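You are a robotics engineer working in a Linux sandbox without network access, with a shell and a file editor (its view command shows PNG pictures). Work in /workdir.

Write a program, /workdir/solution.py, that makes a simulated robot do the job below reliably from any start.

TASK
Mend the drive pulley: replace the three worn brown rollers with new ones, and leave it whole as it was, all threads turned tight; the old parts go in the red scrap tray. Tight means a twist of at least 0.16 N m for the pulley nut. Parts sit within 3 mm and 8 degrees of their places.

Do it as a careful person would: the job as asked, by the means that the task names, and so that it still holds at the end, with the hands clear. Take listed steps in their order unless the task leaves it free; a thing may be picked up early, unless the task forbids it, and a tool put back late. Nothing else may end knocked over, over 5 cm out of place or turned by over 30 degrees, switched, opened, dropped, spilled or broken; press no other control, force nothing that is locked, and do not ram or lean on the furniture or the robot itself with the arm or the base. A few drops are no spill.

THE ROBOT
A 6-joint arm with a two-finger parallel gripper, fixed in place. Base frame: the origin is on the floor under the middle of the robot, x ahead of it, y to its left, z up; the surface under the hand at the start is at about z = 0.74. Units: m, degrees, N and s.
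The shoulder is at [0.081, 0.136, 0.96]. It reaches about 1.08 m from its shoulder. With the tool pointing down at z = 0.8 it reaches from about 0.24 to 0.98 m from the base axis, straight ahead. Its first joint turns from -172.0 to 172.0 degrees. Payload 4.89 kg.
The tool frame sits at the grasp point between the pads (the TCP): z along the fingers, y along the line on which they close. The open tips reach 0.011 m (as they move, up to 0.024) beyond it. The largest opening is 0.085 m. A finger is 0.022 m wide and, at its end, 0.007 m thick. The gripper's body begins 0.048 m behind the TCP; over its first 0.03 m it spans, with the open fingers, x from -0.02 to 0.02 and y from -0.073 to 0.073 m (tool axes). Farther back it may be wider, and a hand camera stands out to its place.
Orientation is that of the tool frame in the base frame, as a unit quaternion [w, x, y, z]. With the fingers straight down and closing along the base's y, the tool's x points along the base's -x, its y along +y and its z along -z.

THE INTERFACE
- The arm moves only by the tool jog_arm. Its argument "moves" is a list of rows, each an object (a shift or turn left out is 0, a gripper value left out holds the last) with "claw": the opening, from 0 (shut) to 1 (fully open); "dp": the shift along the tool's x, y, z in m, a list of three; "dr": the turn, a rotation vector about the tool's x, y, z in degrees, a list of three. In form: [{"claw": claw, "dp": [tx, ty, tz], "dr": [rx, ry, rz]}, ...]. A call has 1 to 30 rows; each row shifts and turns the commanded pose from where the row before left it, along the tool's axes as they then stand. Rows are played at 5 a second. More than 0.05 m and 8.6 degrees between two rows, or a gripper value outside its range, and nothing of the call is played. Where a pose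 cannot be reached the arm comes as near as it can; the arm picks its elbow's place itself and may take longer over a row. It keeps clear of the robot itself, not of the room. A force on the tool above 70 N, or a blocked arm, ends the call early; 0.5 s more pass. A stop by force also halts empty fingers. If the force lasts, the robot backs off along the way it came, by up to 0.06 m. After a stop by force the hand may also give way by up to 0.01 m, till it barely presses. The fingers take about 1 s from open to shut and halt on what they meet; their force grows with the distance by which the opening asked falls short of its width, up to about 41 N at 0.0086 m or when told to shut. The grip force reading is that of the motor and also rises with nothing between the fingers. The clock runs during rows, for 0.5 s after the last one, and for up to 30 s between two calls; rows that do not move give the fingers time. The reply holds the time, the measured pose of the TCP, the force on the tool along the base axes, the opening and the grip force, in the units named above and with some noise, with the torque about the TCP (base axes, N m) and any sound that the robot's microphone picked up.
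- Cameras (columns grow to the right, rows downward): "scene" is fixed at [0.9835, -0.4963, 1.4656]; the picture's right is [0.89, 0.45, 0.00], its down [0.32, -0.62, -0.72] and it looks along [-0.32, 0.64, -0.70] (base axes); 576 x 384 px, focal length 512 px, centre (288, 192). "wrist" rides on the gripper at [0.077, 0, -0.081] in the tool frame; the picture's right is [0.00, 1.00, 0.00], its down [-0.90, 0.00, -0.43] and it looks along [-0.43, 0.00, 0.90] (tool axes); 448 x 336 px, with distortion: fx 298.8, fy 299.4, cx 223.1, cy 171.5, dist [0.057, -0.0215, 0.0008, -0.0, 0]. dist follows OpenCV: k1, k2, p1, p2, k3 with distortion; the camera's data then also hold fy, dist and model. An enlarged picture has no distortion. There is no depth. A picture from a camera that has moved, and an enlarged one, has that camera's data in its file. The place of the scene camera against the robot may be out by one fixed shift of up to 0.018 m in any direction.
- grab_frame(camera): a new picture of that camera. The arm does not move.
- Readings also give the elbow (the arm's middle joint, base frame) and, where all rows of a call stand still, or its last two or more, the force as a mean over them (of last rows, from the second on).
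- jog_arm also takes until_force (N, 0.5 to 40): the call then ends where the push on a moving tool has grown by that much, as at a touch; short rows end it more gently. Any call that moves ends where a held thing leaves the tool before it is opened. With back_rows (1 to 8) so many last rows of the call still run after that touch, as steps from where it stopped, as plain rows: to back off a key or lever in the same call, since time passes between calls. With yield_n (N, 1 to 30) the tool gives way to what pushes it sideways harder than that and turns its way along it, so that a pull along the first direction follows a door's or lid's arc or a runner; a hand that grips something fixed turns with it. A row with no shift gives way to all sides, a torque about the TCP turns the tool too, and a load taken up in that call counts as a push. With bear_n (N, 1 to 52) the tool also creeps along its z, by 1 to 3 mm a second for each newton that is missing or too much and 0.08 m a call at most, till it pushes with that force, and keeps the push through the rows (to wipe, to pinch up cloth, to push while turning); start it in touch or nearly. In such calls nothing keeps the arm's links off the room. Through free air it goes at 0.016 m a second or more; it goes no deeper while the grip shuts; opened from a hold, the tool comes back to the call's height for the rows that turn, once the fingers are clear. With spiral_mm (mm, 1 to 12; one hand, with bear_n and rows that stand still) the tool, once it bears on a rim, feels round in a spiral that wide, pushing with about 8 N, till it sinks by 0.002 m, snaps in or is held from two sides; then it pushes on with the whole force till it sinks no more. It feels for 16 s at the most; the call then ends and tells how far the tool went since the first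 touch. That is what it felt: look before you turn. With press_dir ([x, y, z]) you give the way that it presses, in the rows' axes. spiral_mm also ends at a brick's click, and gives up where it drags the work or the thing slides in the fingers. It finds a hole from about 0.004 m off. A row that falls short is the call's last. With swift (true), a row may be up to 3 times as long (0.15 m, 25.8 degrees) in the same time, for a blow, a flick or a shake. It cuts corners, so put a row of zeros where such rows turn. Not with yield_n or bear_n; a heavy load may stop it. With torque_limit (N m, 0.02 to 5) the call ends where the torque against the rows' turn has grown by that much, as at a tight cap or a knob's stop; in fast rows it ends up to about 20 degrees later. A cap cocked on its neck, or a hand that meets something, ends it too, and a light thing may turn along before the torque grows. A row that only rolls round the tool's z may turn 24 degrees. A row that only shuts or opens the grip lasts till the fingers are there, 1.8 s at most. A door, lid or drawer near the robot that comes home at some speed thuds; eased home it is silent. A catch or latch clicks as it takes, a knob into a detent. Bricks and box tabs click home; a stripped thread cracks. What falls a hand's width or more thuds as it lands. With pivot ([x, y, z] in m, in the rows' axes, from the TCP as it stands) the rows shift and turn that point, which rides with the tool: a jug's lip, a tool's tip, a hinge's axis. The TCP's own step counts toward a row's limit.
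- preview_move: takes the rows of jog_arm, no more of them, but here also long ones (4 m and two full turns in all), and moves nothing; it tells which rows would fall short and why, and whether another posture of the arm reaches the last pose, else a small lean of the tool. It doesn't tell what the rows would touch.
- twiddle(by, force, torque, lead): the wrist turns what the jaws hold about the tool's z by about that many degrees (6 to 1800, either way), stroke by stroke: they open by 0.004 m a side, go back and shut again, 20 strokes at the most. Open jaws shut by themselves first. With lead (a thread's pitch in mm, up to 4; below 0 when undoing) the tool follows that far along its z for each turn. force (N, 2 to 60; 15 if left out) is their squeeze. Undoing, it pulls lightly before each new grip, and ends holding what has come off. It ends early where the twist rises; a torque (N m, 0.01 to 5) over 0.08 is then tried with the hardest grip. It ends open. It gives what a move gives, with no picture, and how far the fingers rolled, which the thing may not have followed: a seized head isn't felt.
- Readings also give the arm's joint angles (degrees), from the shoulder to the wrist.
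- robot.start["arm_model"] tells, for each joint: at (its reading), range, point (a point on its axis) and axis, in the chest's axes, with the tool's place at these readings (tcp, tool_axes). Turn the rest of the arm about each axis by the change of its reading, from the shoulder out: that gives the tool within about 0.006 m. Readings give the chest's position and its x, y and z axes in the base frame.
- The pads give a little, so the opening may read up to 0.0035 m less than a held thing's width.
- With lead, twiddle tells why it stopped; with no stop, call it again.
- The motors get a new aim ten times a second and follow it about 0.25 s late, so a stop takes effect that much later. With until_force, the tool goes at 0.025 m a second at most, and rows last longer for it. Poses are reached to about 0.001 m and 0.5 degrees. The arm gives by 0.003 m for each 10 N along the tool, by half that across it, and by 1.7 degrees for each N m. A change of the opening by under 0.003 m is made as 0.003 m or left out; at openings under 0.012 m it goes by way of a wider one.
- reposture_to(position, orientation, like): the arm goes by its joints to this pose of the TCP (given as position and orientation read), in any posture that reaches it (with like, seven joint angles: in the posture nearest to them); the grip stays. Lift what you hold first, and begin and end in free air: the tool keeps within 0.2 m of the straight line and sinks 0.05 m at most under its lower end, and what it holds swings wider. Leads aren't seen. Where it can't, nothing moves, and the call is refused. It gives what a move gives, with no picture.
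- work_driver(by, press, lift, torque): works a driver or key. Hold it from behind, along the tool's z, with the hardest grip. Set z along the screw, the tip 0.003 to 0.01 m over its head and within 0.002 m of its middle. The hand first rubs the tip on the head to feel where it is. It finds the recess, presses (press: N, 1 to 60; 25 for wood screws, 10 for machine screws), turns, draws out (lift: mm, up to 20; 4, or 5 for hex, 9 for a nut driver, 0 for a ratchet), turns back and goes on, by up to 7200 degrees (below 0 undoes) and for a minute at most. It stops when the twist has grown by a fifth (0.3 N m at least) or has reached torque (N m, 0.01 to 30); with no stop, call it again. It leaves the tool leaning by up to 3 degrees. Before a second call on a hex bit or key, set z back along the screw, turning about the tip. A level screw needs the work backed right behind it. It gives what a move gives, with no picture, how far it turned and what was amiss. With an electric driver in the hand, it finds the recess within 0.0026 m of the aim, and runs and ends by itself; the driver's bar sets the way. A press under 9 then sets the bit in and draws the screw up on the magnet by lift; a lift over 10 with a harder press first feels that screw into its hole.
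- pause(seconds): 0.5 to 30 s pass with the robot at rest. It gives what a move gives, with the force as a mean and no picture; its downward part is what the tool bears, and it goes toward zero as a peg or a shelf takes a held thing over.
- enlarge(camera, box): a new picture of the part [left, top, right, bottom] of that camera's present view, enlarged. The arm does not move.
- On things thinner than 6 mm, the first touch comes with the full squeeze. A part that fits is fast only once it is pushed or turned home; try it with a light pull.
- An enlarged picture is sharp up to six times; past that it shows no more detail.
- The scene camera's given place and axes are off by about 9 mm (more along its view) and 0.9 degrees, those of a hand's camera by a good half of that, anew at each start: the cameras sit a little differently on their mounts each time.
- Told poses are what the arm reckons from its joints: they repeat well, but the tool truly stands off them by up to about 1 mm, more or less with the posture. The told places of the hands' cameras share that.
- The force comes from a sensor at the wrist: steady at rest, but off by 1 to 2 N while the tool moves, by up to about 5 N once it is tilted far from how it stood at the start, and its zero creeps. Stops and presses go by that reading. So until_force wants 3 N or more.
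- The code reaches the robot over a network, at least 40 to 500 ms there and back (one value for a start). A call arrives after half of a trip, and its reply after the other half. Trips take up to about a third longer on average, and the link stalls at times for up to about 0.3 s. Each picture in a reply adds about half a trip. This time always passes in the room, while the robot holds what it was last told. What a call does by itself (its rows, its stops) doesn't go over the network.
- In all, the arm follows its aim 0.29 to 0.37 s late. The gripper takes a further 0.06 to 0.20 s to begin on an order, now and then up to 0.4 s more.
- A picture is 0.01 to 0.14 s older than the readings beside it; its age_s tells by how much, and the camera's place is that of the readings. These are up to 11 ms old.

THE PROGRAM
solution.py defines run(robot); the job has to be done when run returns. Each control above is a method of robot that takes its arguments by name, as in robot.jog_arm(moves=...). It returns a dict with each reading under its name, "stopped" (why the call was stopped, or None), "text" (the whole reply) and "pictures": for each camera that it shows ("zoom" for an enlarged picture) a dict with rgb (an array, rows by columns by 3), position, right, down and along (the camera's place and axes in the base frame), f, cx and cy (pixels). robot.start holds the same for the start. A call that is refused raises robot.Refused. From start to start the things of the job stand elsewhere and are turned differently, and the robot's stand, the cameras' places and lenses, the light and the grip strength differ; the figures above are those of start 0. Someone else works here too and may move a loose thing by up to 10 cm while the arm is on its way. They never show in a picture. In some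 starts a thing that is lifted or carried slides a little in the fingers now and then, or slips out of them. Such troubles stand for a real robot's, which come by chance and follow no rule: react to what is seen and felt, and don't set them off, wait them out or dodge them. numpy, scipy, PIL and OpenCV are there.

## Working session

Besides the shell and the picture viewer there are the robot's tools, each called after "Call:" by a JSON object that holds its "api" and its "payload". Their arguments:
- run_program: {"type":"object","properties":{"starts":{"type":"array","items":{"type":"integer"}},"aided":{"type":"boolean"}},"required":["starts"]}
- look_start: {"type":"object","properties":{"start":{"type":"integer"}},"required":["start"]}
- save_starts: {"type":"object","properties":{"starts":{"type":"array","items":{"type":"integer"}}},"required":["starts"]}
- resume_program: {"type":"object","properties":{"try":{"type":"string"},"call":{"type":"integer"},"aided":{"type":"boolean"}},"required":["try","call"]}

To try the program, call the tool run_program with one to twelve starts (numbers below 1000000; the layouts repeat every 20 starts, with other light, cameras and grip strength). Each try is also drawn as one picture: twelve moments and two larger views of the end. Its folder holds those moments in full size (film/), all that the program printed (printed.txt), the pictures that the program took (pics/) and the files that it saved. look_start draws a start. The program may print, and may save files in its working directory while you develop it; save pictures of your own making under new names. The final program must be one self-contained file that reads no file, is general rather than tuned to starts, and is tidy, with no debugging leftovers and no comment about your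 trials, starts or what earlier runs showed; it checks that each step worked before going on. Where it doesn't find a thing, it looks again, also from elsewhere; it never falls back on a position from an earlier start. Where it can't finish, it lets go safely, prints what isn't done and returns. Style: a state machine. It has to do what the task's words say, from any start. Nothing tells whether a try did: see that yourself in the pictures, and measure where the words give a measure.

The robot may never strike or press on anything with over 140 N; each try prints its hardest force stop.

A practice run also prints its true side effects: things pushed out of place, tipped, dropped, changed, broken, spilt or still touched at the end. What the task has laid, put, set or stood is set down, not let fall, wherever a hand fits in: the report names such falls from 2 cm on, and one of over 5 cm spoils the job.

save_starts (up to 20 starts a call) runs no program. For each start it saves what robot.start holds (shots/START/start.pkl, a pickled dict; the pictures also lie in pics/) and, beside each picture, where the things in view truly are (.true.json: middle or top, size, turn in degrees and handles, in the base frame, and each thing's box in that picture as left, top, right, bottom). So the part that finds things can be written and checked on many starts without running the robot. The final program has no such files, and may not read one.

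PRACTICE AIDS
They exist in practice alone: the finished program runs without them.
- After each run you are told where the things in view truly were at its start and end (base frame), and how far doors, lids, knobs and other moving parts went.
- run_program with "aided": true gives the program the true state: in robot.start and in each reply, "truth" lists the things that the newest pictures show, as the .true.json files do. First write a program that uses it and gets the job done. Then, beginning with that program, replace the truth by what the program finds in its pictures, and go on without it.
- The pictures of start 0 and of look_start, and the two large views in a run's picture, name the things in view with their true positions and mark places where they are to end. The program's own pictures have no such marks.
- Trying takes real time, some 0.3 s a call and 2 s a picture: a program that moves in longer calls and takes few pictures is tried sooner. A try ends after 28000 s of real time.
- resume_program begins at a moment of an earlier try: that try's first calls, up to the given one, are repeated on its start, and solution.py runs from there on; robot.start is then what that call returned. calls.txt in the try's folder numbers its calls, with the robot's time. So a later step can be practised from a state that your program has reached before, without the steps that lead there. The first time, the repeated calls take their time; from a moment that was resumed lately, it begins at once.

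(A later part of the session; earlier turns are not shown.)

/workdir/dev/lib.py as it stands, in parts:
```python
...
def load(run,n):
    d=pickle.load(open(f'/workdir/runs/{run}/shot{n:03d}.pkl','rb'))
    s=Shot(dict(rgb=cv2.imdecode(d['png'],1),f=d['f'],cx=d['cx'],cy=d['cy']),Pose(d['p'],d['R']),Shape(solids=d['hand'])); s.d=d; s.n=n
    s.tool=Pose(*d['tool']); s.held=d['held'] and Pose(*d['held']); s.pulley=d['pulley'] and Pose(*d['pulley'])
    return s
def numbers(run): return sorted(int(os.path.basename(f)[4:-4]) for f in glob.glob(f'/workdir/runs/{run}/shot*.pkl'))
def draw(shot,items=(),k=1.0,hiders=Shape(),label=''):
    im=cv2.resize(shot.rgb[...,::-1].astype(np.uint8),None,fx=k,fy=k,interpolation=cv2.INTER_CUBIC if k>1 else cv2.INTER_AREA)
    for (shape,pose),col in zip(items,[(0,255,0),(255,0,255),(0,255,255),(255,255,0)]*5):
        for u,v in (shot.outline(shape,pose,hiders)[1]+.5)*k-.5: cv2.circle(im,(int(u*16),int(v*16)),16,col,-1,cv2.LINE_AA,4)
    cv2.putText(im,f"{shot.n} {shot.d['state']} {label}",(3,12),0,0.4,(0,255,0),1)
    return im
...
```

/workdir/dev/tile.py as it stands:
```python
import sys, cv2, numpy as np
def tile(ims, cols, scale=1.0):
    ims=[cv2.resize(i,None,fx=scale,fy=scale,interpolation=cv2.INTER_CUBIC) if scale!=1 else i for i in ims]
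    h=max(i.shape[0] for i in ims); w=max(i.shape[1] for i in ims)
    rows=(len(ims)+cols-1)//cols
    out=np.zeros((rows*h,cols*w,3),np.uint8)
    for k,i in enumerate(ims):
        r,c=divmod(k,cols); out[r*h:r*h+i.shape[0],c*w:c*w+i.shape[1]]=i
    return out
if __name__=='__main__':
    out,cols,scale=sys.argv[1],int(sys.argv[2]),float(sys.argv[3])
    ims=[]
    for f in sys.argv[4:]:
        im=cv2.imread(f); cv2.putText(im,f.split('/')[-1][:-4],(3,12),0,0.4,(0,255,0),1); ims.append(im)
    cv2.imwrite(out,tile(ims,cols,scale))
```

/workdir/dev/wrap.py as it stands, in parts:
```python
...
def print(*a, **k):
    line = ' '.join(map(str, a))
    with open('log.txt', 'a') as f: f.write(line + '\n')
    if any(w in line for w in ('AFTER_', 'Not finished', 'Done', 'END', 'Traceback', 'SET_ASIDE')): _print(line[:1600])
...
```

```bash
cd /workdir; cat src/d_robot.py; cat dev/wrap.py
```

```text
# --------------------------------------------------------------------------------------------------------- the robot

FULL_OPENING = 85.0
ROLL_LIMIT, SWING_LIMIT = 166.0, 110.0     # of the last joint and of the first
SHOULDER = np.array([60.0, 0.0, 960.0])
ARM_OFFSET, ARM_LENGTH, WRIST_LINK, HAND_LENGTH = 134.0, 817.0, 100.0, 242.0


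class Slipped(Exception):
    """The held part has left the fingers."""


class Bumped(Exception):
    """A move through free air met something or fell short."""


class Stuck(Exception):
    """The job cannot go on."""


def tip_reach(width):
    """How far the fingertips stand out beyond the TCP at that opening."""
    return math.sqrt(57.15 ** 2 - (width / 2 - 5.5) ** 2) - 32.9


def finger_blocks(width):
    tip, inner = tip_reach(width), width / 2
    return [((-11, 11), (inner, inner + 7.5), (tip - 6, tip)),
            ((-11, 11), (inner, inner + 12), (tip - 42, tip - 6)),
            ((-19, 19), (inner, inner + 28), (tip - 60, tip - 42)),
            ((-20, 20), (0, 73), (tip - 110, tip - 60))]


def hand_shape(width):
    """The fingers, a little oversize, as things that hide edges."""
    return join(block(*(np.add(side, (-0.7, 0.7)) for side in sides)) for sides in finger_blocks(width)).around(2)


def hand_points(width):
    """Points on the fingers, the gripper's body and its camera, for judging how much room they have."""
    blocks = finger_blocks(width) + [((-65, 100), (0, 45), (-130, -72)), ((-45, 45), (0, 45), (-220, -130))]
    points = np.vstack([np.stack(np.meshgrid(*(np.linspace(*side, count) for side, count in zip(sides, (7, 3, 5)))), -1)
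                        .reshape(-1, 3) for sides in blocks])
    return np.vstack([points, points * (1, -1, 1)])


def wrist_link(p, z):
    """Direction of the wrist's last link but one, from which the roll counts, and the way from shoulder to wrist."""
    wrist = p - HAND_LENGTH * z - SHOULDER
    radius = max(length(level(wrist)), ARM_OFFSET)
    side = bearing(math.degrees(math.atan2(wrist[1], wrist[0]) - math.asin(ARM_OFFSET / radius)) + 90)
    link = unit(np.cross(side, z))
    return link, wrist + WRIST_LINK * link - ARM_OFFSET * side


def roll_of(pose):
    link = wrist_link(pose.p, pose.z)[0]
    return math.degrees(math.atan2(np.cross(link, pose.x) @ pose.z, link @ pose.x))


def tool_pose(p, roll, z=-Z):
    return Pose.from_axes(p, np.cross(z, turn(z * roll) @ wrist_link(p, z)[0]), z)


def within_reach(pose):
    """Whether the arm gets there, neither stretched out nor folded up, clear of the bench and of the robot's body."""
    way = wrist_link(pose.p, pose.z)[1]
    clear = SHOULDER[2] + way[2] > BENCH + 165 and angle_between(level(way), X) < SWING_LIMIT
    return clear and 0.25 < length(way) / ARM_LENGTH < 0.985


def drawn_in(pose):
    """The tool's pose, moved towards the robot by as little as brings it within reach."""
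    poses = [pose.moved(unit(level(SHOULDER - pose.p)) * shift) for shift in range(0, 600, 10)]
    return next(filter(within_reach, poses), pose)


def rows_through(poses):
    steps = [a.inverse() * b for a, b in zip(poses, poses[1:])]
    return [{'dp': (step.p / 1000).tolist(), 'dr': turn_vector(step.R).tolist()} for step in steps]


def screw_rows(angle, step, axis):
    """Rows that turn the tool about that axis of its frame along the thread; above zero it is screwed in."""
    count = max(1, math.ceil(abs(angle) / step))
    share = axis * angle / count
    return [{'dp': (share * PITCH / 360e3).tolist(), 'dr': share.tolist()} for _ in range(count)]


def still(count):
    return [{'dp': [0.0, 0.0, 0.0]} for _ in range(count)]


class Arm:
    """Moves the tool, keeps its latest readings, and notices when a held part is lost."""

    def __init__(self, robot):
        self.robot = robot
        self.grip = None
        self.read(robot.start)

    def read(self, reply):
        w, x, y, z = reply['orientation']
        self.pose = Pose(1000 * np.array(reply['position']), Rotation.from_quat([x, y, z, w]).as_matrix())
        self.width = 1000 * reply['gripper_width']
        self.push, self.twist = reply['force'][2], reply['torque'][2]
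        self.joints = reply['joint angles']

    def play(self, rows, **options):
        """Play the rows, and tell whether they ran to their end."""
        for first in range(0, len(rows), 30):
            reply = self.robot.jog_arm(moves=rows[first:first + 30], **options)
            self.read(reply)
            if self.grip and reply['stopped'] and 'until_force' not in options:
                self.read(self.robot.jog_arm(moves=still(1)))
            if self.grip and self.width < self.grip / 2:
                self.grip = None
                raise Slipped
            if reply['stopped']:
                return False
        return True

    def between(self, start, goal, step, step_turn):
        """Poses on the straight way from start to goal, with the roll going round the way that the wrist can."""
        rolls = roll_of(start), roll_of(goal)
        angle = abs(rolls[1] - rolls[0]) + angle_between(start.z, goal.z)
        angle += angle_between(level(start.p - SHOULDER), level(goal.p - SHOULDER))
        count = max(1, math.ceil(length(goal.p - start.p) / step), math.ceil(angle / step_turn))
        return [tool_pose(start.p + share * (goal.p - start.p), rolls[0] + share * (rolls[1] - rolls[0]),
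                          unit(start.z + share * (goal.z - start.z))) for share in np.arange(1, count + 1) / count]

    def move(self, *goals, opening=None, settle=False):
        """Go through the goals in free air."""
        poses = [self.pose]
        for goal in goals:
            poses += self.between(poses[-1], goal, 24 if self.grip else 45, 15 if self.grip else 22)
            poses.append(poses[-1])
        rows = rows_through(poses if settle else poses[:-1]) + still(settle)
        if opening is not None and not self.grip:
            rows[0]['claw'] = opening / FULL_OPENING
        whole = self.play(rows, swift=any(length(row.get('dr', 0)) > 8.5 for row in rows))
        if whole and length(self.pose.p - goals[-1].p) > 10 and min(self.pose.p[2], goals[-1].p[2]) > BENCH + 280:
            self.swing_to(goals[-1])
        if not whole or length(self.pose.p - goals[-1].p) > 10:
            raise Bumped

    def swing_to(self, goal):
        """Go there by the joints, for where the robot's own body bars the straight way."""
        x, y, z, w = Rotation.from_matrix(goal.R).as_quat()
        with suppress(self.robot.Refused):
            self.read(self.robot.reposture_to(position=(goal.p / 1000).tolist(), orientation=[w, x, y, z],
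                                              like=[*self.joints[:6], roll_of(goal)]))

    def travel(self, goal, height, opening=None, settle=False):
        """Rise to that height at least, cross over, and come down on the goal."""
        turning = abs(roll_of(goal) - roll_of(self.pose)) + angle_between(goal.z, self.pose.z)
        if length(np.cross(goal.p - self.pose.p, goal.z)) < 12 and turning < 12:
            return self.move(goal, opening=opening, settle=settle)
        heights = sorted({height, max(height, self.pose.p[2] - 30, goal.p[2] - 30)})
        up, down = ([drawn_in(pose.raised_to(z)) for z in heights if pose.p[2] < z - 2] for pose in (self.pose, goal))
        if self.pose.p[2] < height - 20 and opening is not None and not self.grip:
            self.move(up.pop(0))
        return self.move(*up, *down[::-1], goal, opening=opening, settle=settle)

    def feel(self, goal, beyond, force=4.0, along=None):
        """Line up and go to the goal and beyond, by default along the tool, till a touch; return the way left to go."""
        along = goal.z if along is None else along
        for end in 16.0, -beyond:     # the halt on the way takes the backlash out of the last stretch
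            way = (goal.p - self.pose.p) @ along
            if end > 0 and way < end + 8:
                continue
            marks = [*np.arange(way, 6, -5.0), *np.arange(min(way, 6), end, -1.5)]
            marks = [mark for mark in marks if end < mark < way] + [end]
            poses = self.between(self.pose, goal.moved(-along * way), 5, 5)
            poses += [goal.moved(-along * mark) for mark in marks]
            if not self.play(rows_through([self.pose] + poses), until_force=force):
                return (goal.p - self.pose.p) @ along
        return None

    def shut(self):
        self.play([{'claw': 0.0}])

    def open(self, opening):
        self.grip = None
        self.play([{'claw': opening / FULL_OPENING}])


class Eyes:
    """Takes enlarged pictures, and knows where the wrist camera sits on the hand."""

    def __init__(self, robot, arm):
        self.robot, self.arm = robot, arm
        self.lens = robot.start['pictures']['wrist']
        told = self.told(self.lens)
        self.mount = arm.pose.inverse() * told
        self.offset = (told.p - arm.pose.p) @ told.R
        self.fix = Pose()

    @staticmethod
    def told(picture):
        axes = np.column_stack([picture[name] for name in ('right', 'down', 'along')])
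        return Pose(1000 * np.array(picture['position']), Rotation.from_matrix(axes).as_matrix())

    def scene(self):
        picture = self.robot.grab_frame(camera='scene')['pictures']['scene']
        return Shot(picture, self.told(picture), Shape())

    def wrist(self, target, half):
        """A shot that shows at least half that far to each side of the target, as far as the camera's view goes."""
        local = (self.arm.pose * self.mount * self.fix).inverse().apply(target)
        size = np.array(self.lens['rgb'].shape[1::-1])
        box = size * np.clip(2 * half * self.lens['f'] / local[2] / size[1], 1 / 6, 1)
        middle = np.array([self.lens['cx'], self.lens['cy']]) + self.lens['f'] * local[:2] / local[2]
        corner = np.clip(middle - box / 2, 0, size - box)
        reply = self.robot.enlarge(camera='wrist', box=[int(value) for value in (*corner, *(corner + box))])
        picture = reply['pictures']['zoom']
        axes = self.told(picture).R
        camera = Pose(self.arm.pose.p + axes @ self.offset, axes) * self.fix
        return Shot(picture, camera, hand_shape(self.arm.width).at(self.arm.pose))

    def viewpoint(self, target, height, roll, slant):
        """The tool's pose, at that height and roll, from which the target shows that far from straight below."""
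        pose = tool_pose(np.append(target[:2], height), roll)
        camera = (pose * self.mount).p
        shift = pose.x * ((camera[2] - target[2]) * math.tan(math.radians(slant)) - self.mount.p[0])
        return drawn_in(tool_pose(pose.p + shift, roll))



# ===== development wrapper =====
import pickle as _pickle, time as _time, traceback as _tb
_G = dict(t=0.0, truth=[], n=0, shots=[], calls=0)
_print = print; _log = []
def print(*a, **k):
    line = ' '.join(map(str, a))
    with open('log.txt', 'a') as f: f.write(line + '\n')
    if any(w in line for w in ('AFTER_', 'Not finished', 'Done', 'END', 'Traceback', 'SET_ASIDE')): _print(line[:1600])
_NAMES = {'worn roller': 'worn brown roller', 'new roller': 'new blue roller', 'scrap tray': 'red scrap tray', 'drive pulley': 'ramp plate'}
def _f(v, d=1): return '[' + ' '.join(f'{x:.{d}f}' for x in v) + ']'
class _Robot:
    def __init__(s, robot):
        s._r = robot; s.Refused = robot.Refused; s.start = robot.start
    def __getattr__(s, name):
        def call(**kw):
            job = _G['job']
            if DROPS and name == 'jog_arm' and _G.get('state') == 'carry' and job.arm.grip and len(kw['moves']) > 3 and not getattr(job.step, 'dropped', 0) and _G['rng'].random() < DROPS:
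                job.step.dropped = 1; k = int(_G['rng'].integers(1, len(kw['moves']) - 1)); rows = [dict(m) for m in kw['moves'][:k + 1]]
                rows[k]['claw'] = (job.arm.width + 4) / 85
                r = s._r.jog_arm(**dict(kw, moves=rows)); r = s._r.jog_arm(moves=[{'claw': 0.0}]); r['stopped'] = f'SIMULATED drop at row {k} of {len(kw["moves"])}'; _G['calls'] += 1
            else: r = getattr(s._r, name)(**kw)
            _G['calls'] += 1
            if 'time' in r: _G['t'] = r['time']
            if r.get('pictures'): _G['truth'] = r.get('truth') or []
            if name == 'jog_arm' and (VERBOSE or r['stopped'] and 'as much as was asked' not in r['stopped']):
                print(f"      c{_G['calls']} t{r['time']} jog{len(kw['moves'])} p{_f(np.array(r['position'])*1e3)} j7 {r['joint angles'][6]} F{_f(r['force'])} Tz {r['torque'][2]} w {r['gripper_width']*1e3:.1f} {(r['stopped'] or '')[:110]}")
            if name == 'jog_arm':
                for l in r['text'].split('\n'):
                    if 'sound' in l.lower() or 'microphone' in l.lower() or 'hear' in l.lower(): print('      SOUND', _G['t'], l[:150])
            return r
        return call
def _true(kind, p):
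    T = [t for t in _G['truth'] if t['name'] == _NAMES.get(kind.name, kind.name) and 'centre' in t]
    if not T: return 'no truth'
    t = min(T, key=lambda t: length(np.array(t['centre']) * 1e3 - p))
    return f"err{_f(p - np.array(t['centre']) * 1e3)} yaw {t['yaw']:.0f} tilt {t['tilt']}"
_shot_init = Shot.__init__
def _init(s, picture, camera, hand):
    _shot_init(s, picture, camera, hand); s.n = _G['calls']
    _pickle.dump(dict(png=cv2.imencode('.png', picture['rgb'])[1], f=picture['f'], cx=picture['cx'], cy=picture['cy'], p=camera.p, R=camera.R, hand=hand.solids, truth=_G['truth'],
                      tool=(_G['job'].arm.pose.p, _G['job'].arm.pose.R), width=_G['job'].arm.width, state=_G.get('state'), step=str(_G['job'].steps[0]) if _G['job'].steps else '',
                      parts=[(q.kind.name, q.pose and (q.pose.p, q.pose.R)) for q in _G['job'].parts], pulley=_G['job'].pulley and (_G['job'].pulley.p, _G['job'].pulley.R),
                      held=_G['job'].held and (_G['job'].held.p, _G['job'].held.R)), open(f'shot{s.n:03d}.pkl', 'wb'))
Shot.__init__ = _init
_match = match
def match(shot, shape, poses, *a, **k):
    c, pose = _match(shot, shape, poses, *a, **k)
    kinds = [q for q in (NUT, SPACER, PLATE, WORN, NEW, SOUND, TRAY, PULLEY) if q.shape is shape]
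    if kinds: print(f"    s{shot.n} {kinds[0].name} cov {c:.2f} at{_f(pose.p)} d{_f(pose.p - poses[0].p)} yaw {pose.yaw:.1f} axis{_f(pose.z, 2)} {_true(kinds[0], pose.p) if shot.n == _G['calls'] else ''}")
    return c, pose
_fit = fit
def fit(shots, shape, pose, spread, hiders=Shape(), *a, **k):
    r = _fit(shots, shape, pose, spread, hiders, *a, **k)
    if len(shots) > 1:
        kind = [q for q in (NUT, SPACER, PLATE, WORN, NEW, SOUND, TRAY, PULLEY) if q.shape is shape]
        print(f"    joint at{_f(r[0].p)} yaw {r[0].yaw:.1f} axis{_f(r[0].z, 2)}", _true(kind[0], r[0].p) if kind else '', f"fix{_f(r[1].p, 2)}{_f(turn_vector(r[1].R), 2)}" if len(spread) > 6 else 'cov' + _f([s.coverage(shape, r[0], hiders) for s in shots], 2))
    return r
_feel = Arm.feel
def _feel2(s, goal, *a, **k):
    left = _feel(s, goal, *a, **k); print(f"    feel left {left if left is None else round(left, 1)} off{_f(s.pose.p - goal.p)} F {s.push}"); return left
Arm.feel = _feel2
def _trace(name):
    old = getattr(Job, name)
    def new(s, *a):
        _G['state'] = name
        print(f"{_G['t']:.0f}s c{_G['calls']} {name.upper()} {s.steps[0] if s.steps else ''} w {s.arm.width:.1f} z {s.arm.pose.p[2]:.1f} roll {roll_of(s.arm.pose):.0f} F {s.arm.push} T {s.arm.twist}")
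        if name == STOP_AT: return None
        return old(s, *a)
    setattr(Job, name, new)
for _n in 'find_pulley survey inspect check_rollers check_all locate approach grasp carry set_aside align fit_in set_down release unscrew start_nut screw_on tighten after_slip after_bump finish give_up'.split():
    if hasattr(Job, _n): _trace(_n)
def run(robot):
    _G['rng'] = np.random.default_rng(int(robot.start['pictures']['wrist']['rgb'].sum()) + SEED)
    job = Job(_Robot(robot)); _G['job'] = job
    try: job.run()
    except Exception: print(_tb.format_exc()[-1500:] + 'Traceback')
    print('END t', _G['t'], 'bench', round(job.bench, 2), 'calls', _G['calls'])
    if job.mat: cv2.imwrite('bare.png', job.mat.bare.astype(np.uint8) * 255)
```

```bash
cd /workdir; cat src/c_vision.py
```

```text
# ------------------------------------------------------------------------------------------------------------ vision

TINGE = 0.15    # the least share of a thing's place in a picture that has to show its colour


def tones(rgb):
    """Warmth and greenness, which do not depend on the brightness."""
    return np.log(np.maximum(rgb, 0) + 4.0) @ np.array([[1.0, -1.0], [0.0, 2.0], [-1.0, -1.0]])


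def likeness(rgb, colour):
    """1 where the colour is within the given ranges, falling to 0 outside them."""
    low, high = np.transpose(colour)
    tone = tones(rgb)
    return np.exp(-(np.maximum(np.maximum(low - tone, tone - high), 0) ** 2).sum(-1) / 0.12 ** 2)


def gradients(rgb, blur):
    image = cv2.GaussianBlur(np.sqrt(np.maximum(rgb, 0)), (0, 0), blur)
    return [cv2.Sobel(image, cv2.CV_32F, dx, 1 - dx, scale=1 / 8) for dx in (1, 0)]


def grain(gx, gy):
    """The size of gradient that the camera's noise explains."""
    return max(0.04, 2.5 * float(np.percentile(np.sqrt((gx ** 2 + gy ** 2).sum(-1)), 30)))


def direction_field(rgb, blur):
    """Per pixel a complex number: twice the angle of the edge's normal, with a size near 1 where the edge is clear."""
    gx, gy = gradients(rgb, blur)
    return ((gx + 1j * gy) ** 2).sum(-1) / ((gx ** 2 + gy ** 2).sum(-1) + (1.5 * grain(gx, gy)) ** 2)


def sample(image, pixels, how=cv2.INTER_LINEAR):
    return cv2.remap(image, pixels[..., 0].astype(np.float32), pixels[..., 1].astype(np.float32), how,
                     borderMode=cv2.BORDER_REPLICATE)


class Shot:
    """A picture without distortion, the pose of its camera, and the fingers that were in front of it."""

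    def __init__(self, picture, camera, hand):
        self.rgb = picture['rgb'].astype(np.float32)
        self.f, self.centre = picture['f'], np.array([picture['cx'], picture['cy']]) - 0.5
        self.size = np.array(self.rgb.shape[1::-1])
        self.camera, self.hand = camera, hand
        self.gx, self.gy = gradients(self.rgb, 0.8)
        self.grain = grain(self.gx, self.gy)

    def project(self, points, fix=Pose()):
        local = (self.camera * fix).inverse().apply(points)
        return self.centre + self.f * local[..., :2] / np.maximum(local[..., 2:], 1.0)

    def scale(self, point):
        """Pixels for each mm at that point."""
        return self.f / length(point - self.camera.p)

    def on_level(self, pixel, height):
        ray = self.camera.R @ np.append((pixel - self.centre) / self.f, 1.0)
        return self.camera.p + ray * (height - self.camera.p[2]) / ray[2]

    def shows(self, points, hiders=Shape(), fix=Pose()):
        pixels = self.project(points, fix)
        inside = np.all((pixels > 2) & (pixels < self.size - 3), -1)
        return inside & ~(self.hand + hiders).hides(points, (self.camera * fix).p)

    def outline(self, shape, pose, hiders, fix=Pose()):
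        """The shape's visible edge points, with their pixels and their normals in the picture."""
        points, tangents = shape.outline(pose.inverse().apply((self.camera * fix).p))
        pixels = self.project(pose.apply(points), fix)
        run = self.project(pose.apply(points + 0.1 * tangents), fix) - pixels
        size = np.linalg.norm(run, axis=1)
        keep = self.shows(pose.apply(points), hiders, fix) & (size > 0.04 * self.scale(pose.p))
        return points[keep], pixels[keep], run[keep, ::-1] * (1, -1) / size[keep, None]

    def edges(self, pixels, normals, reach):
        """For each pixel, how far along its normal the likeliest edge lies; nan where there is none."""
        if not len(pixels):
            return np.zeros(0)
        steps = np.arange(-reach - 0.25, reach + 0.3, 0.25)
        tangents = normals[:, ::-1] * (1, -1)
        lanes = [(pixels + side * tangents)[:, None] + steps[:, None] * normals[:, None] for side in (-1.5, 0, 1.5)]
        gx, gy = (sum(sample(image, lane, cv2.INTER_CUBIC) for lane in lanes) / 3 for image in (self.gx, self.gy))
        nx, ny = normals.T[:, :, None, None]
        strength = np.sqrt(np.maximum(((gx * nx + gy * ny) ** 2 - 2 * (gx * ny - gy * nx) ** 2).sum(-1), 0))
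        middle = strength[:, 1:-1]
        peaks = (middle > strength[:, :-2]) & (middle >= strength[:, 2:]) & (middle > self.grain)
        merit = peaks * np.sqrt(middle) * np.exp(-(steps[1:-1] / reach) ** 2)
        return np.where(peaks.any(1), steps[1:-1][merit.argmax(1)], np.nan)

    def coverage(self, shape, pose, hiders=Shape()):
        """The share of the shape's visible edges that the picture bears out."""
        _, pixels, normals = self.outline(shape, pose, hiders)
        offsets = self.edges(pixels, normals, max(1.25, 0.35 * self.scale(pose.p)))
        return np.isfinite(offsets).sum() / max(len(offsets), 24)

    def colour_share(self, kind, pose, hiders=Shape()):
        """How much of the thing's place in the picture has the kind's colour."""
        steps = np.linspace(-0.7, 0.7, 9) * kind.radius
        points = pose.p + np.array([a * self.camera.x + b * self.camera.y for a in steps for b in steps])
        points += np.outer(np.ones(len(points)), unit(self.camera.p - pose.p) * kind.half)
        points = points[self.shows(points, hiders)]
        if not len(points):
            return 0.0
        return float(likeness(sample(self.rgb, self.project(points)[None]), kind.colour).mean())

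    def flatten(self, centre, half, cell):
        """The picture laid on the level plane through centre: colours, places, and which of them are seen."""
        steps = np.arange(-half, half + cell / 2, cell)
        places = centre + np.stack([*np.meshgrid(steps, steps), np.zeros((len(steps),) * 2)], -1)
        image = cv2.GaussianBlur(self.rgb, (0, 0), max(0.5, 0.4 * cell * self.scale(centre)))
        seen = self.shows(places.reshape(-1, 3)).reshape(places.shape[:2])
        return sample(image, self.project(places)), places, seen


def spots(shot, kind, centre, half, count):
    """Scores and places of the roundish patches of the kind's size and colour on the level plane through centre."""
    image, places, seen = shot.flatten(centre, half, kind.radius / 6)
    offsets = np.arange(-12, 13) / 6
    offsets = offsets + 1j * offsets[:, None]
    radii = np.abs(offsets)

    def mean(values, mask, weights=1.0):
        return cv2.filter2D(values.astype(np.float32), -1, mask * weights / mask.sum(), borderType=cv2.BORDER_CONSTANT)

    like, field = likeness(image, kind.colour) * seen, direction_field(image, 0.8) * seen
    patch = mean(like, radii < 0.8) - 0.5 * mean(like, (radii > 1.5) & (radii < 2))
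    rim, doubled = (radii > 0.6) & (radii < 1.35), np.exp(2j * np.angle(offsets))
    roundness = mean(field.real, rim, doubled.real) + mean(field.imag, rim, doubled.imag)
    score = np.maximum(patch, 0) * np.maximum(roundness, 0)
    peaks = (score == cv2.dilate(score, np.ones((9, 9), np.uint8))) & (score > 0.01)
    return sorted(zip(score[peaks], places[peaks]), key=lambda spot: -spot[0])[:count]


def sweep(shot, shape, poses, span, hiders=Shape()):
    """The poses, each slid on its level by up to span to where it suits the picture, the best suited first."""
    reach = span * shot.scale(poses[0].p)
    step = max(1.0, reach / 12)
    field = direction_field(shot.rgb, max(1.0, 0.6 * step))
    field = np.dstack([field.real, field.imag])
    steps = np.arange(-reach, reach + step / 2, step)
    shifts = np.stack(np.meshgrid(steps, steps), -1).reshape(-1, 2)
    results = []
    for pose in poses:
        _, pixels, normals = shot.outline(shape, pose, hiders)
        if len(pixels):
            doubled = (normals[:, 0] + 1j * normals[:, 1]) ** 2
            values = sample(field, pixels + shifts[:, None])
            scores = (values[..., 0] @ doubled.real + values[..., 1] @ doubled.imag) / (len(pixels) + 20)
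            place = shot.on_level(shot.project(pose.p) + shifts[scores.argmax()], pose.p[2])
            results.append((scores.max(), Pose(place, pose.R)))
    return [pose for _, pose in sorted(results, key=lambda result: -result[0])] or poses


def fit(shots, shape, pose, spread, hiders=Shape(), axes=np.eye(3), starts=None):
    """Fit the shape's edges to the shots and return its pose and a correction of the camera's pose.

    spread tells how far the pose may be off: three shifts and three turns along the given axes, and six more for the
    camera if that is to be corrected too.  starts gives, for each shot, the pose at which to look for edges first.
    """
    prior = np.maximum(spread, 1e-3) ** -2.0
    change = np.zeros(len(spread))

    def model(values):
        fix = Pose(values[6:9], turn(values[9:])) if len(values) > 6 else Pose()
        return pose.moved(axes @ values[:3]).turned(axes @ values[3:6]), fix

    def residuals(values):
        part, fix = model(values)
        return np.concatenate([((shot.project(part.apply(points), fix) - targets) * normals).sum(1)
                               for shot, points, targets, normals in matches])

    for reach in (2, 3, 2.5, 2, 1.5) if starts else (5, 4, 3, 2, 1.5):
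        part, fix = model(change)
        matches = []
        for shot, start in zip(shots, starts or [part] * len(shots)):
            points, pixels, normals = shot.outline(shape, start, hiders, fix)
            offsets = shot.edges(pixels, normals, reach)
            found = np.isfinite(offsets)
            matches.append((shot, points[found], (pixels + offsets[:, None] * normals)[found], normals[found]))
        starts = None
        errors = residuals(change)
        slopes = np.column_stack([residuals(change + 0.01 * e) - errors for e in np.eye(len(change))]) / 0.01
        weights = np.ones(len(errors))
        for _ in range(5):
            weighted = slopes.T * weights / 2.0 ** 2
            step = -np.linalg.solve(weighted @ slopes + np.diag(prior), weighted @ errors + prior * change)
            weights = 1 / (1 + ((errors + slopes @ step) / (0.35 * reach)) ** 2)
        change += step
    return model(change)


def match(shot, shape, poses, span, spread, hiders=Shape(), axes=np.eye(3)):
    """The coverage and the pose of the best fit that begins near one of the poses."""
    fits = [fit([shot], shape, pose, spread, hiders, axes)[0] for pose in sweep(shot, shape, poses, span, hiders)[:3]]
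    return max(((shot.coverage(shape, pose, hiders), pose) for pose in fits), key=lambda result: result[0])


def match_turned(shot, kind, pose, span, spread, hiders=Shape(), axes=np.eye(3)):
    """The same for a thing near that pose, however it is turned about its own axis."""
    rough = sweep(shot, kind.shape, [pose], span, hiders)[0]
    poses = [Pose(rough.p, rough.R @ R) for R in spins(kind)]
    return match(shot, kind.shape, poses, min(span, 4), spread, hiders, axes)


def match_afar(shot, kind, pose, span, spread):
    """The same for a thing whose distance from the camera is not known well."""
    pose = match_turned(shot, kind, pose, span, spread)[1]
    sight = unit(pose.p - shot.camera.p)
    fits = [match(shot, kind.shape, [pose.moved(sight * farther)], 3, spread) for farther in range(-28, 29, 4)]
    return match_turned(shot, kind, max(fits, key=lambda result: result[0])[1], 3, spread)


def match_known(shot, kind, pose, span, spread, hiders):
    """The same for a part that is expected at that pose; the coverage is 0 if what lies there has another colour."""
    coverage, pose = match(shot, kind.shape, [pose], span, spread, hiders)
    return coverage * (shot.colour_share(kind, pose) > TINGE), pose


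class Mat:
    """A map of where the work mat round the pulley is bare, known by its prevailing, cool colour."""
    CELL = 3.0

    def __init__(self, shots, centre):
        flats = [shot.flatten(centre, 390, self.CELL) for shot in shots]
        self.places = flats[0][1]
        self.radii = self.distances(centre)
        near = np.vstack([tones(image)[seen & (self.radii > 90) & (self.radii < 200)] for image, _, seen in flats])
        counts, *bins = np.histogram2d(*near.T, 50, [(-0.7, 0.2), (-0.35, 0.55)])
        peak = np.unravel_index(cv2.GaussianBlur(counts, (0, 0), 2).argmax(), counts.shape)
        tone = np.array([edges[i] + 0.009 for edges, i in zip(bins, peak)])
        bare = np.any([seen & (np.linalg.norm(tones(image) - tone, axis=-1) < 0.12) for image, _, seen in flats], 0)
        bare = (cv2.medianBlur(bare.astype(np.uint8), 5) > 0) & (self.radii > 90)
        patches = cv2.connectedComponents(bare.astype(np.uint8))[1]
        self.bare = bare & np.isin(patches, patches[bare & (self.radii < 130)])
        hull = cv2.convexHull(cv2.findNonZero((self.bare | (self.radii < 90)).astype(np.uint8)))
        self.outside = self.depth(cv2.fillConvexPoly(np.ones(bare.shape, np.uint8), hull, 0))
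        self.border = (self.outside > 0) & (self.depth(~self.bare) < 30)

    def depth(self, mask):
        """For each place, how far it lies inside the mask."""
        return self.CELL * cv2.distanceTransform(mask.astype(np.uint8), cv2.DIST_L2, 5)

    def distances(self, place):
        return np.linalg.norm(level(self.places - place), axis=-1)

    def near(self, place):
        distances = self.distances(place)
        return self.outside.flat[distances.argmin()] + distances.min() < 75

    def block(self, place, radius):
        self.bare &= self.distances(place) > radius

    def free_places(self, need, filled):
        """Places with that much room beside the filled circles: first those near the pulley, the robot, and no edge."""
        free = self.radii < 385
        for place, radius in filled:
            free &= self.distances(place) > radius
        cost = self.radii + 4 * np.maximum(max(need, 40) + 15 - self.depth(free & self.bare), 0)
        cost += np.maximum(self.distances(np.zeros(3)) - 820, 0)
        fits = self.depth(free & (self.bare | self.border)) > need
        return self.places[fits][np.argsort(cost[fits])]
```

```bash
cd /workdir; cat dev/v.sh; cat dev/lib.py; grep -n "SIMULATED\|AFTER_\|GRASP\|feel left" runs/028_start31873/log.txt | sed -n 20,70p
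```

```text
#!/bin/bash
# v.sh run from_call to_call [jogs]
awk -v a=$2 -v b=$3 '{ if (match($0,/^[0-9]+s c[0-9]+/)) { s=substr($0,RSTART,RLENGTH); sub(/.*c/,"",s); c=s+0 } if (c>=a && c<=b) print }' /workdir/runs/$1/log.txt | { if [ -z "$4" ]; then grep -v -E "^      c[0-9]+ t"; else cat; fi; } | sed -E 's/ F [-0-9.]+ T [-0-9.]+$//; s/ d\[[^]]*\]//; s/the commanded pose.*//; s/the force on the tool changed.*/touch/' | cut -c1-150
import sys,pickle,json,glob,os,time,numpy as np,cv2
PARTS=[f for f in sorted(glob.glob('/workdir/src/[a-z]_*.py'))]
exec(compile(''.join(open(f).read() for f in PARTS),'/workdir/main.py','exec'))
open('/workdir/main.py','w').write(''.join(open(f).read() for f in PARTS))
from tile import tile
KINDS={k.name:k for k in (NUT,SPACER,PLATE,WORN,NEW,SOUND,TRAY,PULLEY)}
TN={'worn brown roller':WORN,'new blue roller':NEW,'red scrap tray':TRAY,'pulley nut':NUT,'spacer ring':SPACER,'ramp plate':PLATE,'white roller':SOUND}
def load(run,n):
    d=pickle.load(open(f'/workdir/runs/{run}/shot{n:03d}.pkl','rb'))
    s=Shot(dict(rgb=cv2.imdecode(d['png'],1),f=d['f'],cx=d['cx'],cy=d['cy']),Pose(d['p'],d['R']),Shape(solids=d['hand'])); s.d=d; s.n=n
    s.tool=Pose(*d['tool']); s.held=d['held'] and Pose(*d['held']); s.pulley=d['pulley'] and Pose(*d['pulley'])
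    return s
def numbers(run): return sorted(int(os.path.basename(f)[4:-4]) for f in glob.glob(f'/workdir/runs/{run}/shot*.pkl'))
def draw(shot,items=(),k=1.0,hiders=Shape(),label=''):
    im=cv2.resize(shot.rgb[...,::-1].astype(np.uint8),None,fx=k,fy=k,interpolation=cv2.INTER_CUBIC if k>1 else cv2.INTER_AREA)
    for (shape,pose),col in zip(items,[(0,255,0),(255,0,255),(0,255,255),(255,255,0)]*5):
        for u,v in (shot.outline(shape,pose,hiders)[1]+.5)*k-.5: cv2.circle(im,(int(u*16),int(v*16)),16,col,-1,cv2.LINE_AA,4)
    cv2.putText(im,f"{shot.n} {shot.d['state']} {label}",(3,12),0,0.4,(0,255,0),1)
    return im
def truths(shot,name): return [t for t in shot.d['truth'] if t['name']==name and 'centre' in t]
444:367s c161 GRASP new roller to the pulley w 24.4 z 802.3 roll -35 F 0.4 T 0.0
447:    feel left None off[0.4 -0.5 0.2] F 0.2
451:      c167 t379.6 jog10 p[722.8 -403.7 856.0] j7 -71.2 F[-0.4 0.0 0.7] Tz 0.01 w 0.0 SIMULATED drop at row 6 of 10
453:381s c168 AFTER_SLIP new roller to the pulley w 0.0 z 856.0 roll -71 F 0.7 T 0.0
491:404s c183 GRASP new roller to the pulley w 24.8 z 858.2 roll -6 F -0.6 T 0.01
494:    feel left 16.4 off[2.8 5.1 15.3] F 0.3
509:417s c191 GRASP new roller to the pulley w 24.1 z 857.2 roll -5 F -0.3 T 0.0
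511:    feel left 19.2 off[3.3 5.6 18.1] F 0.2
524:428s c198 GRASP new roller to the pulley w 24.4 z 859.2 roll -10 F 0.6 T 0.01
526:    feel left 18.1 off[-0.2 0.3 18.1] F 0.7
541:440s c205 GRASP new roller to the pulley w 24.4 z 859.8 roll -13 F 0.3 T 0.01
543:    feel left 18.9 off[0.1 0.2 18.9] F 0.6
554:450s c211 GRASP new roller to the pulley w 23.7 z 857.4 roll -10 F 0.9 T 0.0
556:    feel left 18.7 off[4.9 -0.7 18.0] F 1.7
583:470s c223 GRASP new roller to the pulley w 23.7 z 858.0 roll -5 F -0.3 T -0.01
585:    feel left 18.4 off[3.8 6.0 17.1] F 0.2
```

```bash
cd /workdir; dev/v.sh 028_start31873 165 300 | cut -c1-140 | head -130
```

```text
381s c168 AFTER_SLIP new roller to the pulley w 0.0 z 856.0 roll -71
381s c168 LOCATE new roller to the pulley w 0.0 z 856.0 roll -71
    s170 new roller cov 0.69 at[722.0 -405.6 785.6] yaw 12.8 axis[-0.50 0.87 -0.00] err[10.0 -15.6 -5.4] yaw 137 tilt 106
    s171 new roller cov 0.72 at[714.2 -391.8 797.1] yaw 150.9 axis[-0.87 0.49 0.02] err[2.2 -1.8 6.1] yaw 137 tilt 106
    s171 new roller cov 0.72 at[714.1 -391.9 797.7] yaw 150.7 axis[-0.87 0.49 0.02] err[2.1 -1.9 6.7] yaw 137 tilt 106
    s171 new roller cov 0.76 at[712.7 -389.9 793.1] yaw -120.0 axis[-0.46 -0.83 0.30] err[0.7 0.1 2.1] yaw 137 tilt 106
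    s171 new roller cov 0.80 at[712.4 -389.3 790.1] yaw -120.0 axis[-0.46 -0.83 0.31] err[0.4 0.7 -0.9] yaw 137 tilt 106
383s c171 APPROACH new roller to the pulley w 85.2 z 875.1 roll -71
    s173 new roller cov 0.72 at[714.1 -384.5 799.1] yaw 150.4 axis[-0.87 0.49 0.03] err[2.1 5.5 8.1] yaw 137 tilt 106
    joint at[714.8 -390.4 790.9] yaw 150.6 axis[-0.87 0.48 0.02] err[2.8 -0.4 -0.1] yaw 137 tilt 106 cov[0.74 0.44]
    s171 new roller cov 0.75 at[714.8 -390.3 790.9] yaw 150.6 axis[-0.87 0.48 0.02] 
    s173 new roller cov 0.43 at[714.9 -390.2 790.9] yaw 150.6 axis[-0.87 0.48 0.02] err[2.9 -0.2 -0.1] yaw 137 tilt 106
389s c173 LOCATE new roller to the pulley w 24.4 z 860.4 roll 78
    s175 new roller cov 0.45 at[714.1 -391.6 797.7] yaw 149.5 axis[-0.86 0.51 0.02] err[2.1 -1.6 6.7] yaw 137 tilt 106
    s176 new roller cov 0.85 at[714.5 -389.0 797.3] yaw -120.7 axis[0.51 0.86 -0.05] err[2.5 1.0 6.3] yaw 137 tilt 106
    s176 new roller cov 0.81 at[714.5 -389.0 798.0] yaw -120.6 axis[0.51 0.86 -0.05] err[2.5 1.0 7.0] yaw 137 tilt 106
392s c176 APPROACH new roller to the pulley w 85.2 z 876.0 roll 78
    s178 new roller cov 0.45 at[709.5 -387.2 797.8] yaw -114.9 axis[0.41 0.91 -0.03] err[-2.5 2.8 6.8] yaw 137 tilt 106
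    joint at[713.8 -389.2 790.3] yaw -122.2 axis[0.48 0.88 -0.02] err[1.8 0.8 -0.7] yaw 137 tilt 106 cov[0.79 0.55]
    s176 new roller cov 0.78 at[714.0 -388.8 790.3] yaw -122.2 axis[0.48 0.88 -0.02] 
    s178 new roller cov 0.62 at[713.5 -388.4 790.3] yaw -122.2 axis[0.48 0.88 -0.02] err[1.5 1.6 -0.7] yaw 137 tilt 106
396s c178 LOCATE new roller to the pulley w 23.7 z 859.5 roll -9
    s180 new roller cov 0.73 at[713.4 -387.4 798.0] yaw -118.8 axis[0.48 0.87 -0.05] err[1.4 2.6 7.0] yaw 137 tilt 106
    s181 new roller cov 0.73 at[711.1 -386.6 795.8] yaw -27.4 axis[-0.89 0.46 -0.05] err[-0.9 3.4 4.8] yaw 137 tilt 106
    s181 new roller cov 0.74 at[711.0 -386.9 796.2] yaw -27.8 axis[-0.89 0.46 -0.05] err[-1.0 3.1 5.2] yaw 137 tilt 106
    s181 new roller cov 0.81 at[711.8 -388.4 798.2] yaw -120.1 axis[-0.45 -0.84 0.30] err[-0.2 1.6 7.2] yaw 137 tilt 106
    s181 new roller cov 0.83 at[711.8 -388.4 798.2] yaw -120.1 axis[-0.45 -0.84 0.30] err[-0.2 1.6 7.2] yaw 137 tilt 106
399s c181 APPROACH new roller to the pulley w 84.8 z 875.3 roll -9
    s183 new roller cov 0.85 at[709.9 -386.8 796.4] yaw -121.3 axis[-0.47 -0.82 0.31] err[-2.1 3.2 5.4] yaw 137 tilt 106
    joint at[712.3 -388.8 794.9] yaw -120.1 axis[-0.46 -0.83 0.31] err[0.3 1.2 3.9] yaw 137 tilt 106 cov[0.83 0.80]
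    s181 new roller cov 0.83 at[712.3 -388.8 794.9] yaw -120.1 axis[-0.46 -0.83 0.31] 
    s183 new roller cov 0.87 at[711.4 -388.3 794.9] yaw -120.1 axis[-0.46 -0.83 0.31] err[-0.6 1.7 3.9] yaw 137 tilt 106
404s c183 GRASP new roller to the pulley w 24.8 z 858.2 roll -6
    feel left 16.4 off[2.8 5.1 15.3] F 0.3
410s c186 LOCATE new roller to the pulley w 24.8 z 858.0 roll -5
    s188 new roller cov 0.71 at[712.2 -388.9 794.9] yaw -119.4 axis[-0.45 -0.83 0.31] err[0.2 1.1 3.9] yaw 137 tilt 106
    s189 new roller cov 0.76 at[713.0 -387.8 794.9] yaw 60.6 axis[0.50 0.87 0.00] err[1.0 2.2 3.9] yaw 137 tilt 106
    s189 new roller cov 0.80 at[713.1 -388.2 792.9] yaw -119.3 axis[0.49 0.87 -0.01] err[1.1 1.8 1.9] yaw 137 tilt 106
    s189 new roller cov 0.64 at[711.4 -389.0 798.4] yaw -120.0 axis[-0.48 -0.81 0.34] err[-0.6 1.0 7.4] yaw 137 tilt 106
    s189 new roller cov 0.76 at[712.6 -388.9 799.7] yaw -120.0 axis[-0.47 -0.83 0.30] err[0.6 1.1 8.7] yaw 137 tilt 106
412s c189 APPROACH new roller to the pulley w 85.2 z 876.1 roll -5
    s191 new roller cov 0.97 at[711.0 -388.8 793.3] yaw -121.0 axis[-0.48 -0.82 0.32] err[-1.0 1.2 2.3] yaw 137 tilt 106
    joint at[711.7 -389.2 793.3] yaw -119.4 axis[-0.47 -0.82 0.33] err[-0.3 0.8 2.3] yaw 137 tilt 106 cov[0.52 0.89]
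    s188 new roller cov 0.66 at[712.3 -389.3 793.3] yaw -119.4 axis[-0.47 -0.82 0.33] 
    s191 new roller cov 0.97 at[711.0 -388.8 793.3] yaw -119.4 axis[-0.47 -0.82 0.33] err[-1.0 1.2 2.3] yaw 137 tilt 106
417s c191 GRASP new roller to the pulley w 24.1 z 857.2 roll -5
    feel left 19.2 off[3.3 5.6 18.1] F 0.2
422s c193 LOCATE new roller to the pulley w 24.1 z 856.9 roll -3
    s195 new roller cov 0.70 at[712.2 -389.0 793.3] yaw -117.6 axis[-0.45 -0.83 0.33] err[0.2 1.0 2.3] yaw 137 tilt 106
    s196 new roller cov 0.79 at[713.2 -387.9 795.5] yaw -121.4 axis[0.52 0.85 -0.02] err[1.2 2.1 4.5] yaw 137 tilt 106
    s196 new roller cov 0.83 at[713.3 -388.0 794.6] yaw -120.3 axis[0.50 0.86 -0.02] err[1.3 2.0 3.6] yaw 137 tilt 106
424s c196 APPROACH new roller to the pulley w 85.2 z 876.3 roll -3
    s198 new roller cov 0.72 at[711.8 -386.8 793.3] yaw -115.7 axis[0.42 0.91 -0.02] err[-0.2 3.2 2.3] yaw 137 tilt 106
    joint at[713.5 -388.2 789.7] yaw -120.1 axis[0.48 0.88 -0.03] err[1.5 1.8 -1.3] yaw 137 tilt 106 cov[0.88 0.69]
    s196 new roller cov 0.85 at[713.4 -388.2 789.7] yaw -120.1 axis[0.48 0.88 -0.03] 
    s198 new roller cov 0.73 at[714.0 -388.4 789.7] yaw -120.1 axis[0.48 0.88 -0.03] err[2.0 1.6 -1.3] yaw 137 tilt 106
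428s c198 GRASP new roller to the pulley w 24.4 z 859.2 roll -10
    feel left 18.1 off[-0.2 0.3 18.1] F 0.7
433s c200 LOCATE new roller to the pulley w 24.4 z 859.6 roll -12
    s202 new roller cov 0.78 at[713.4 -388.3 789.7] yaw -119.0 axis[0.46 0.89 -0.03] err[1.4 1.7 -1.3] yaw 137 tilt 106
    s203 new roller cov 0.81 at[713.3 -387.9 794.0] yaw -119.6 axis[0.49 0.87 -0.00] err[1.3 2.1 3.0] yaw 137 tilt 106
    s203 new roller cov 0.76 at[713.4 -388.0 791.7] yaw 61.9 axis[0.47 0.88 0.00] err[1.4 2.0 0.7] yaw 137 tilt 106
    s203 new roller cov 0.59 at[710.6 -388.2 803.1] yaw -120.0 axis[-0.48 -0.82 0.32] err[-1.4 1.8 12.1] yaw 137 tilt 106
    s203 new roller cov 0.78 at[712.4 -388.6 801.9] yaw -119.9 axis[-0.48 -0.83 0.29] err[0.4 1.4 10.9] yaw 137 tilt 106
435s c203 APPROACH new roller to the pulley w 85.2 z 875.7 roll -12
    s205 new roller cov 0.80 at[713.6 -388.4 789.2] yaw -114.8 axis[0.40 0.91 -0.06] err[1.6 1.6 -1.8] yaw 137 tilt 106
    joint at[713.5 -388.3 789.0] yaw -118.5 axis[0.45 0.89 -0.04] err[1.5 1.7 -2.0] yaw 137 tilt 106 cov[0.79 0.80]
    s202 new roller cov 0.83 at[713.4 -388.4 789.0] yaw -118.5 axis[0.45 0.89 -0.04] 
    s205 new roller cov 0.84 at[713.3 -388.9 789.0] yaw -118.5 axis[0.45 0.89 -0.04] err[1.3 1.1 -2.0] yaw 137 tilt 106
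440s c205 GRASP new roller to the pulley w 24.4 z 859.8 roll -13
    feel left 18.9 off[0.1 0.2 18.9] F 0.6
445s c207 LOCATE new roller to the pulley w 24.4 z 859.6 roll -13
    s209 new roller cov 0.83 at[713.4 -388.3 789.0] yaw -119.2 axis[0.46 0.89 -0.04] err[1.4 1.7 -2.0] yaw 137 tilt 106
447s c209 APPROACH new roller to the pulley w 85.2 z 876.0 roll -13
    s211 new roller cov 0.88 at[713.0 -389.0 789.5] yaw -117.6 axis[0.44 0.89 -0.07] err[1.0 1.0 -1.5] yaw 137 tilt 106
    joint at[713.1 -388.9 789.6] yaw -118.5 axis[0.46 0.89 -0.07] err[1.1 1.1 -1.4] yaw 137 tilt 106 cov[0.52 0.90]
    s209 new roller cov 0.68 at[713.3 -388.4 789.6] yaw -118.5 axis[0.46 0.89 -0.07] 
    s211 new roller cov 0.93 at[713.0 -389.0 789.6] yaw -118.5 axis[0.46 0.89 -0.07] err[1.0 1.0 -1.4] yaw 137 tilt 106
450s c211 GRASP new roller to the pulley w 23.7 z 857.4 roll -10
    feel left 18.7 off[4.9 -0.7 18.0] F 1.7
455s c213 LOCATE new roller to the pulley w 23.7 z 857.8 roll -9
    s215 new roller cov 0.77 at[713.6 -387.8 789.6] yaw -118.6 axis[0.46 0.89 -0.07] err[1.6 2.2 -1.4] yaw 137 tilt 106
    s216 new roller cov 0.79 at[713.1 -387.8 798.0] yaw -120.2 axis[0.50 0.86 -0.02] err[1.1 2.2 7.0] yaw 137 tilt 106
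    s216 new roller cov 0.77 at[713.0 -387.7 799.1] yaw -120.3 axis[0.50 0.86 -0.02] err[1.0 2.3 8.1] yaw 137 tilt 106
    s216 new roller cov 0.60 at[710.4 -388.3 803.1] yaw -120.0 axis[-0.48 -0.82 0.32] err[-1.6 1.7 12.1] yaw 137 tilt 106
    s216 new roller cov 0.79 at[712.5 -388.9 797.9] yaw -120.0 axis[-0.47 -0.83 0.30] err[0.5 1.1 6.9] yaw 137 tilt 106
456s c216 APPROACH new roller to the pulley w 85.2 z 875.3 roll -10
    s218 new roller cov 0.93 at[713.8 -388.8 789.0] yaw -114.1 axis[0.38 0.92 -0.07] err[1.8 1.2 -2.0] yaw 137 tilt 106
    joint at[713.2 -388.4 790.1] yaw -120.1 axis[0.38 0.92 -0.05] err[1.2 1.6 -0.9] yaw 137 tilt 106 cov[0.58 0.92]
    s215 new roller cov 0.61 at[712.9 -387.9 790.1] yaw -120.1 axis[0.38 0.92 -0.05] 
462s c218 LOCATE new roller to the pulley w 24.1 z 860.2 roll -12
    s220 new roller cov 0.70 at[713.2 -388.5 789.6] yaw -118.2 axis[0.45 0.89 -0.07] err[1.2 1.5 -1.4] yaw 137 tilt 106
    s221 new roller cov 0.86 at[712.5 -387.6 796.5] yaw -119.1 axis[0.49 0.87 -0.02] err[0.5 2.4 5.5] yaw 137 tilt 106
    s221 new roller cov 0.76 at[712.6 -387.9 795.4] yaw -118.2 axis[0.47 0.88 -0.01] err[0.6 2.1 4.4] yaw 137 tilt 106
    s221 new roller cov 0.83 at[711.6 -388.6 797.1] yaw -120.1 axis[-0.45 -0.84 0.31] err[-0.4 1.4 6.1] yaw 137 tilt 106
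    s221 new roller cov 0.86 at[711.7 -388.7 796.7] yaw -120.2 axis[-0.46 -0.84 0.31] err[-0.3 1.3 5.7] yaw 137 tilt 106
465s c221 APPROACH new roller to the pulley w 84.8 z 875.2 roll -12
    s223 new roller cov 0.95 at[710.6 -387.9 794.5] yaw -120.7 axis[-0.46 -0.83 0.32] err[-1.4 2.1 3.5] yaw 137 tilt 106
    joint at[712.1 -389.0 793.7] yaw -120.1 axis[-0.46 -0.83 0.32] err[0.1 1.0 2.7] yaw 137 tilt 106 cov[0.83 0.81]
    s221 new roller cov 0.82 at[712.1 -389.0 793.7] yaw -120.1 axis[-0.46 -0.83 0.32] 
    s223 new roller cov 0.95 at[710.9 -388.4 793.7] yaw -120.1 axis[-0.46 -0.83 0.32] err[-1.1 1.6 2.7] yaw 137 tilt 106
470s c223 GRASP new roller to the pulley w 23.7 z 858.0 roll -5
    feel left 18.4 off[3.8 6.0 17.1] F 0.2
475s c225 LOCATE new roller to the pulley w 23.7 z 858.0 roll -5
475s c225 GIVE_UP new roller to the pulley w 23.7 z 858.0 roll -5
Not finished: too many tries at bringing the new roller to the pulley.
Stages not done: change the rollers; close the pulley and tighten its nut
Steps left of the first of them: new roller to the pulley; new roller to the pulley; new roller to the pulley
END t 476.1 bench 739.62 calls 226
```

```bash
cd /workdir/dev; cat > t1.py <<'E'
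from lib import *
run='028_start31873'
ns=[n for n in numbers(run) if 168<n<200]
print(ns)
ims=[]
for n in ns[-6:]:
    s=load(run,n); ims.append(draw(s,[],1.0))
cv2.imwrite('/workdir/dev/o.png',tile(ims,3) if True else 0)
E
cat tile.py; python3 t1.py
```

```text
import sys, cv2, numpy as np
def tile(ims, cols, scale=1.0):
    ims=[cv2.resize(i,None,fx=scale,fy=scale,interpolation=cv2.INTER_CUBIC) if scale!=1 else i for i in ims]
    h=max(i.shape[0] for i in ims); w=max(i.shape[1] for i in ims)
    rows=(len(ims)+cols-1)//cols
    out=np.zeros((rows*h,cols*w,3),np.uint8)
    for k,i in enumerate(ims):
        r,c=divmod(k,cols); out[r*h:r*h+i.shape[0],c*w:c*w+i.shape[1]]=i
    return out
if __name__=='__main__':
    out,cols,scale=sys.argv[1],int(sys.argv[2]),float(sys.argv[3])
    ims=[]
    for f in sys.argv[4:]:
        im=cv2.imread(f); cv2.putText(im,f.split('/')[-1][:-4],(3,12),0,0.4,(0,255,0),1); ims.append(im)
    cv2.imwrite(out,tile(ims,cols,scale))
[170, 171, 173, 175, 176, 178, 180, 181, 183, 188, 189, 191, 195, 196, 198]
```

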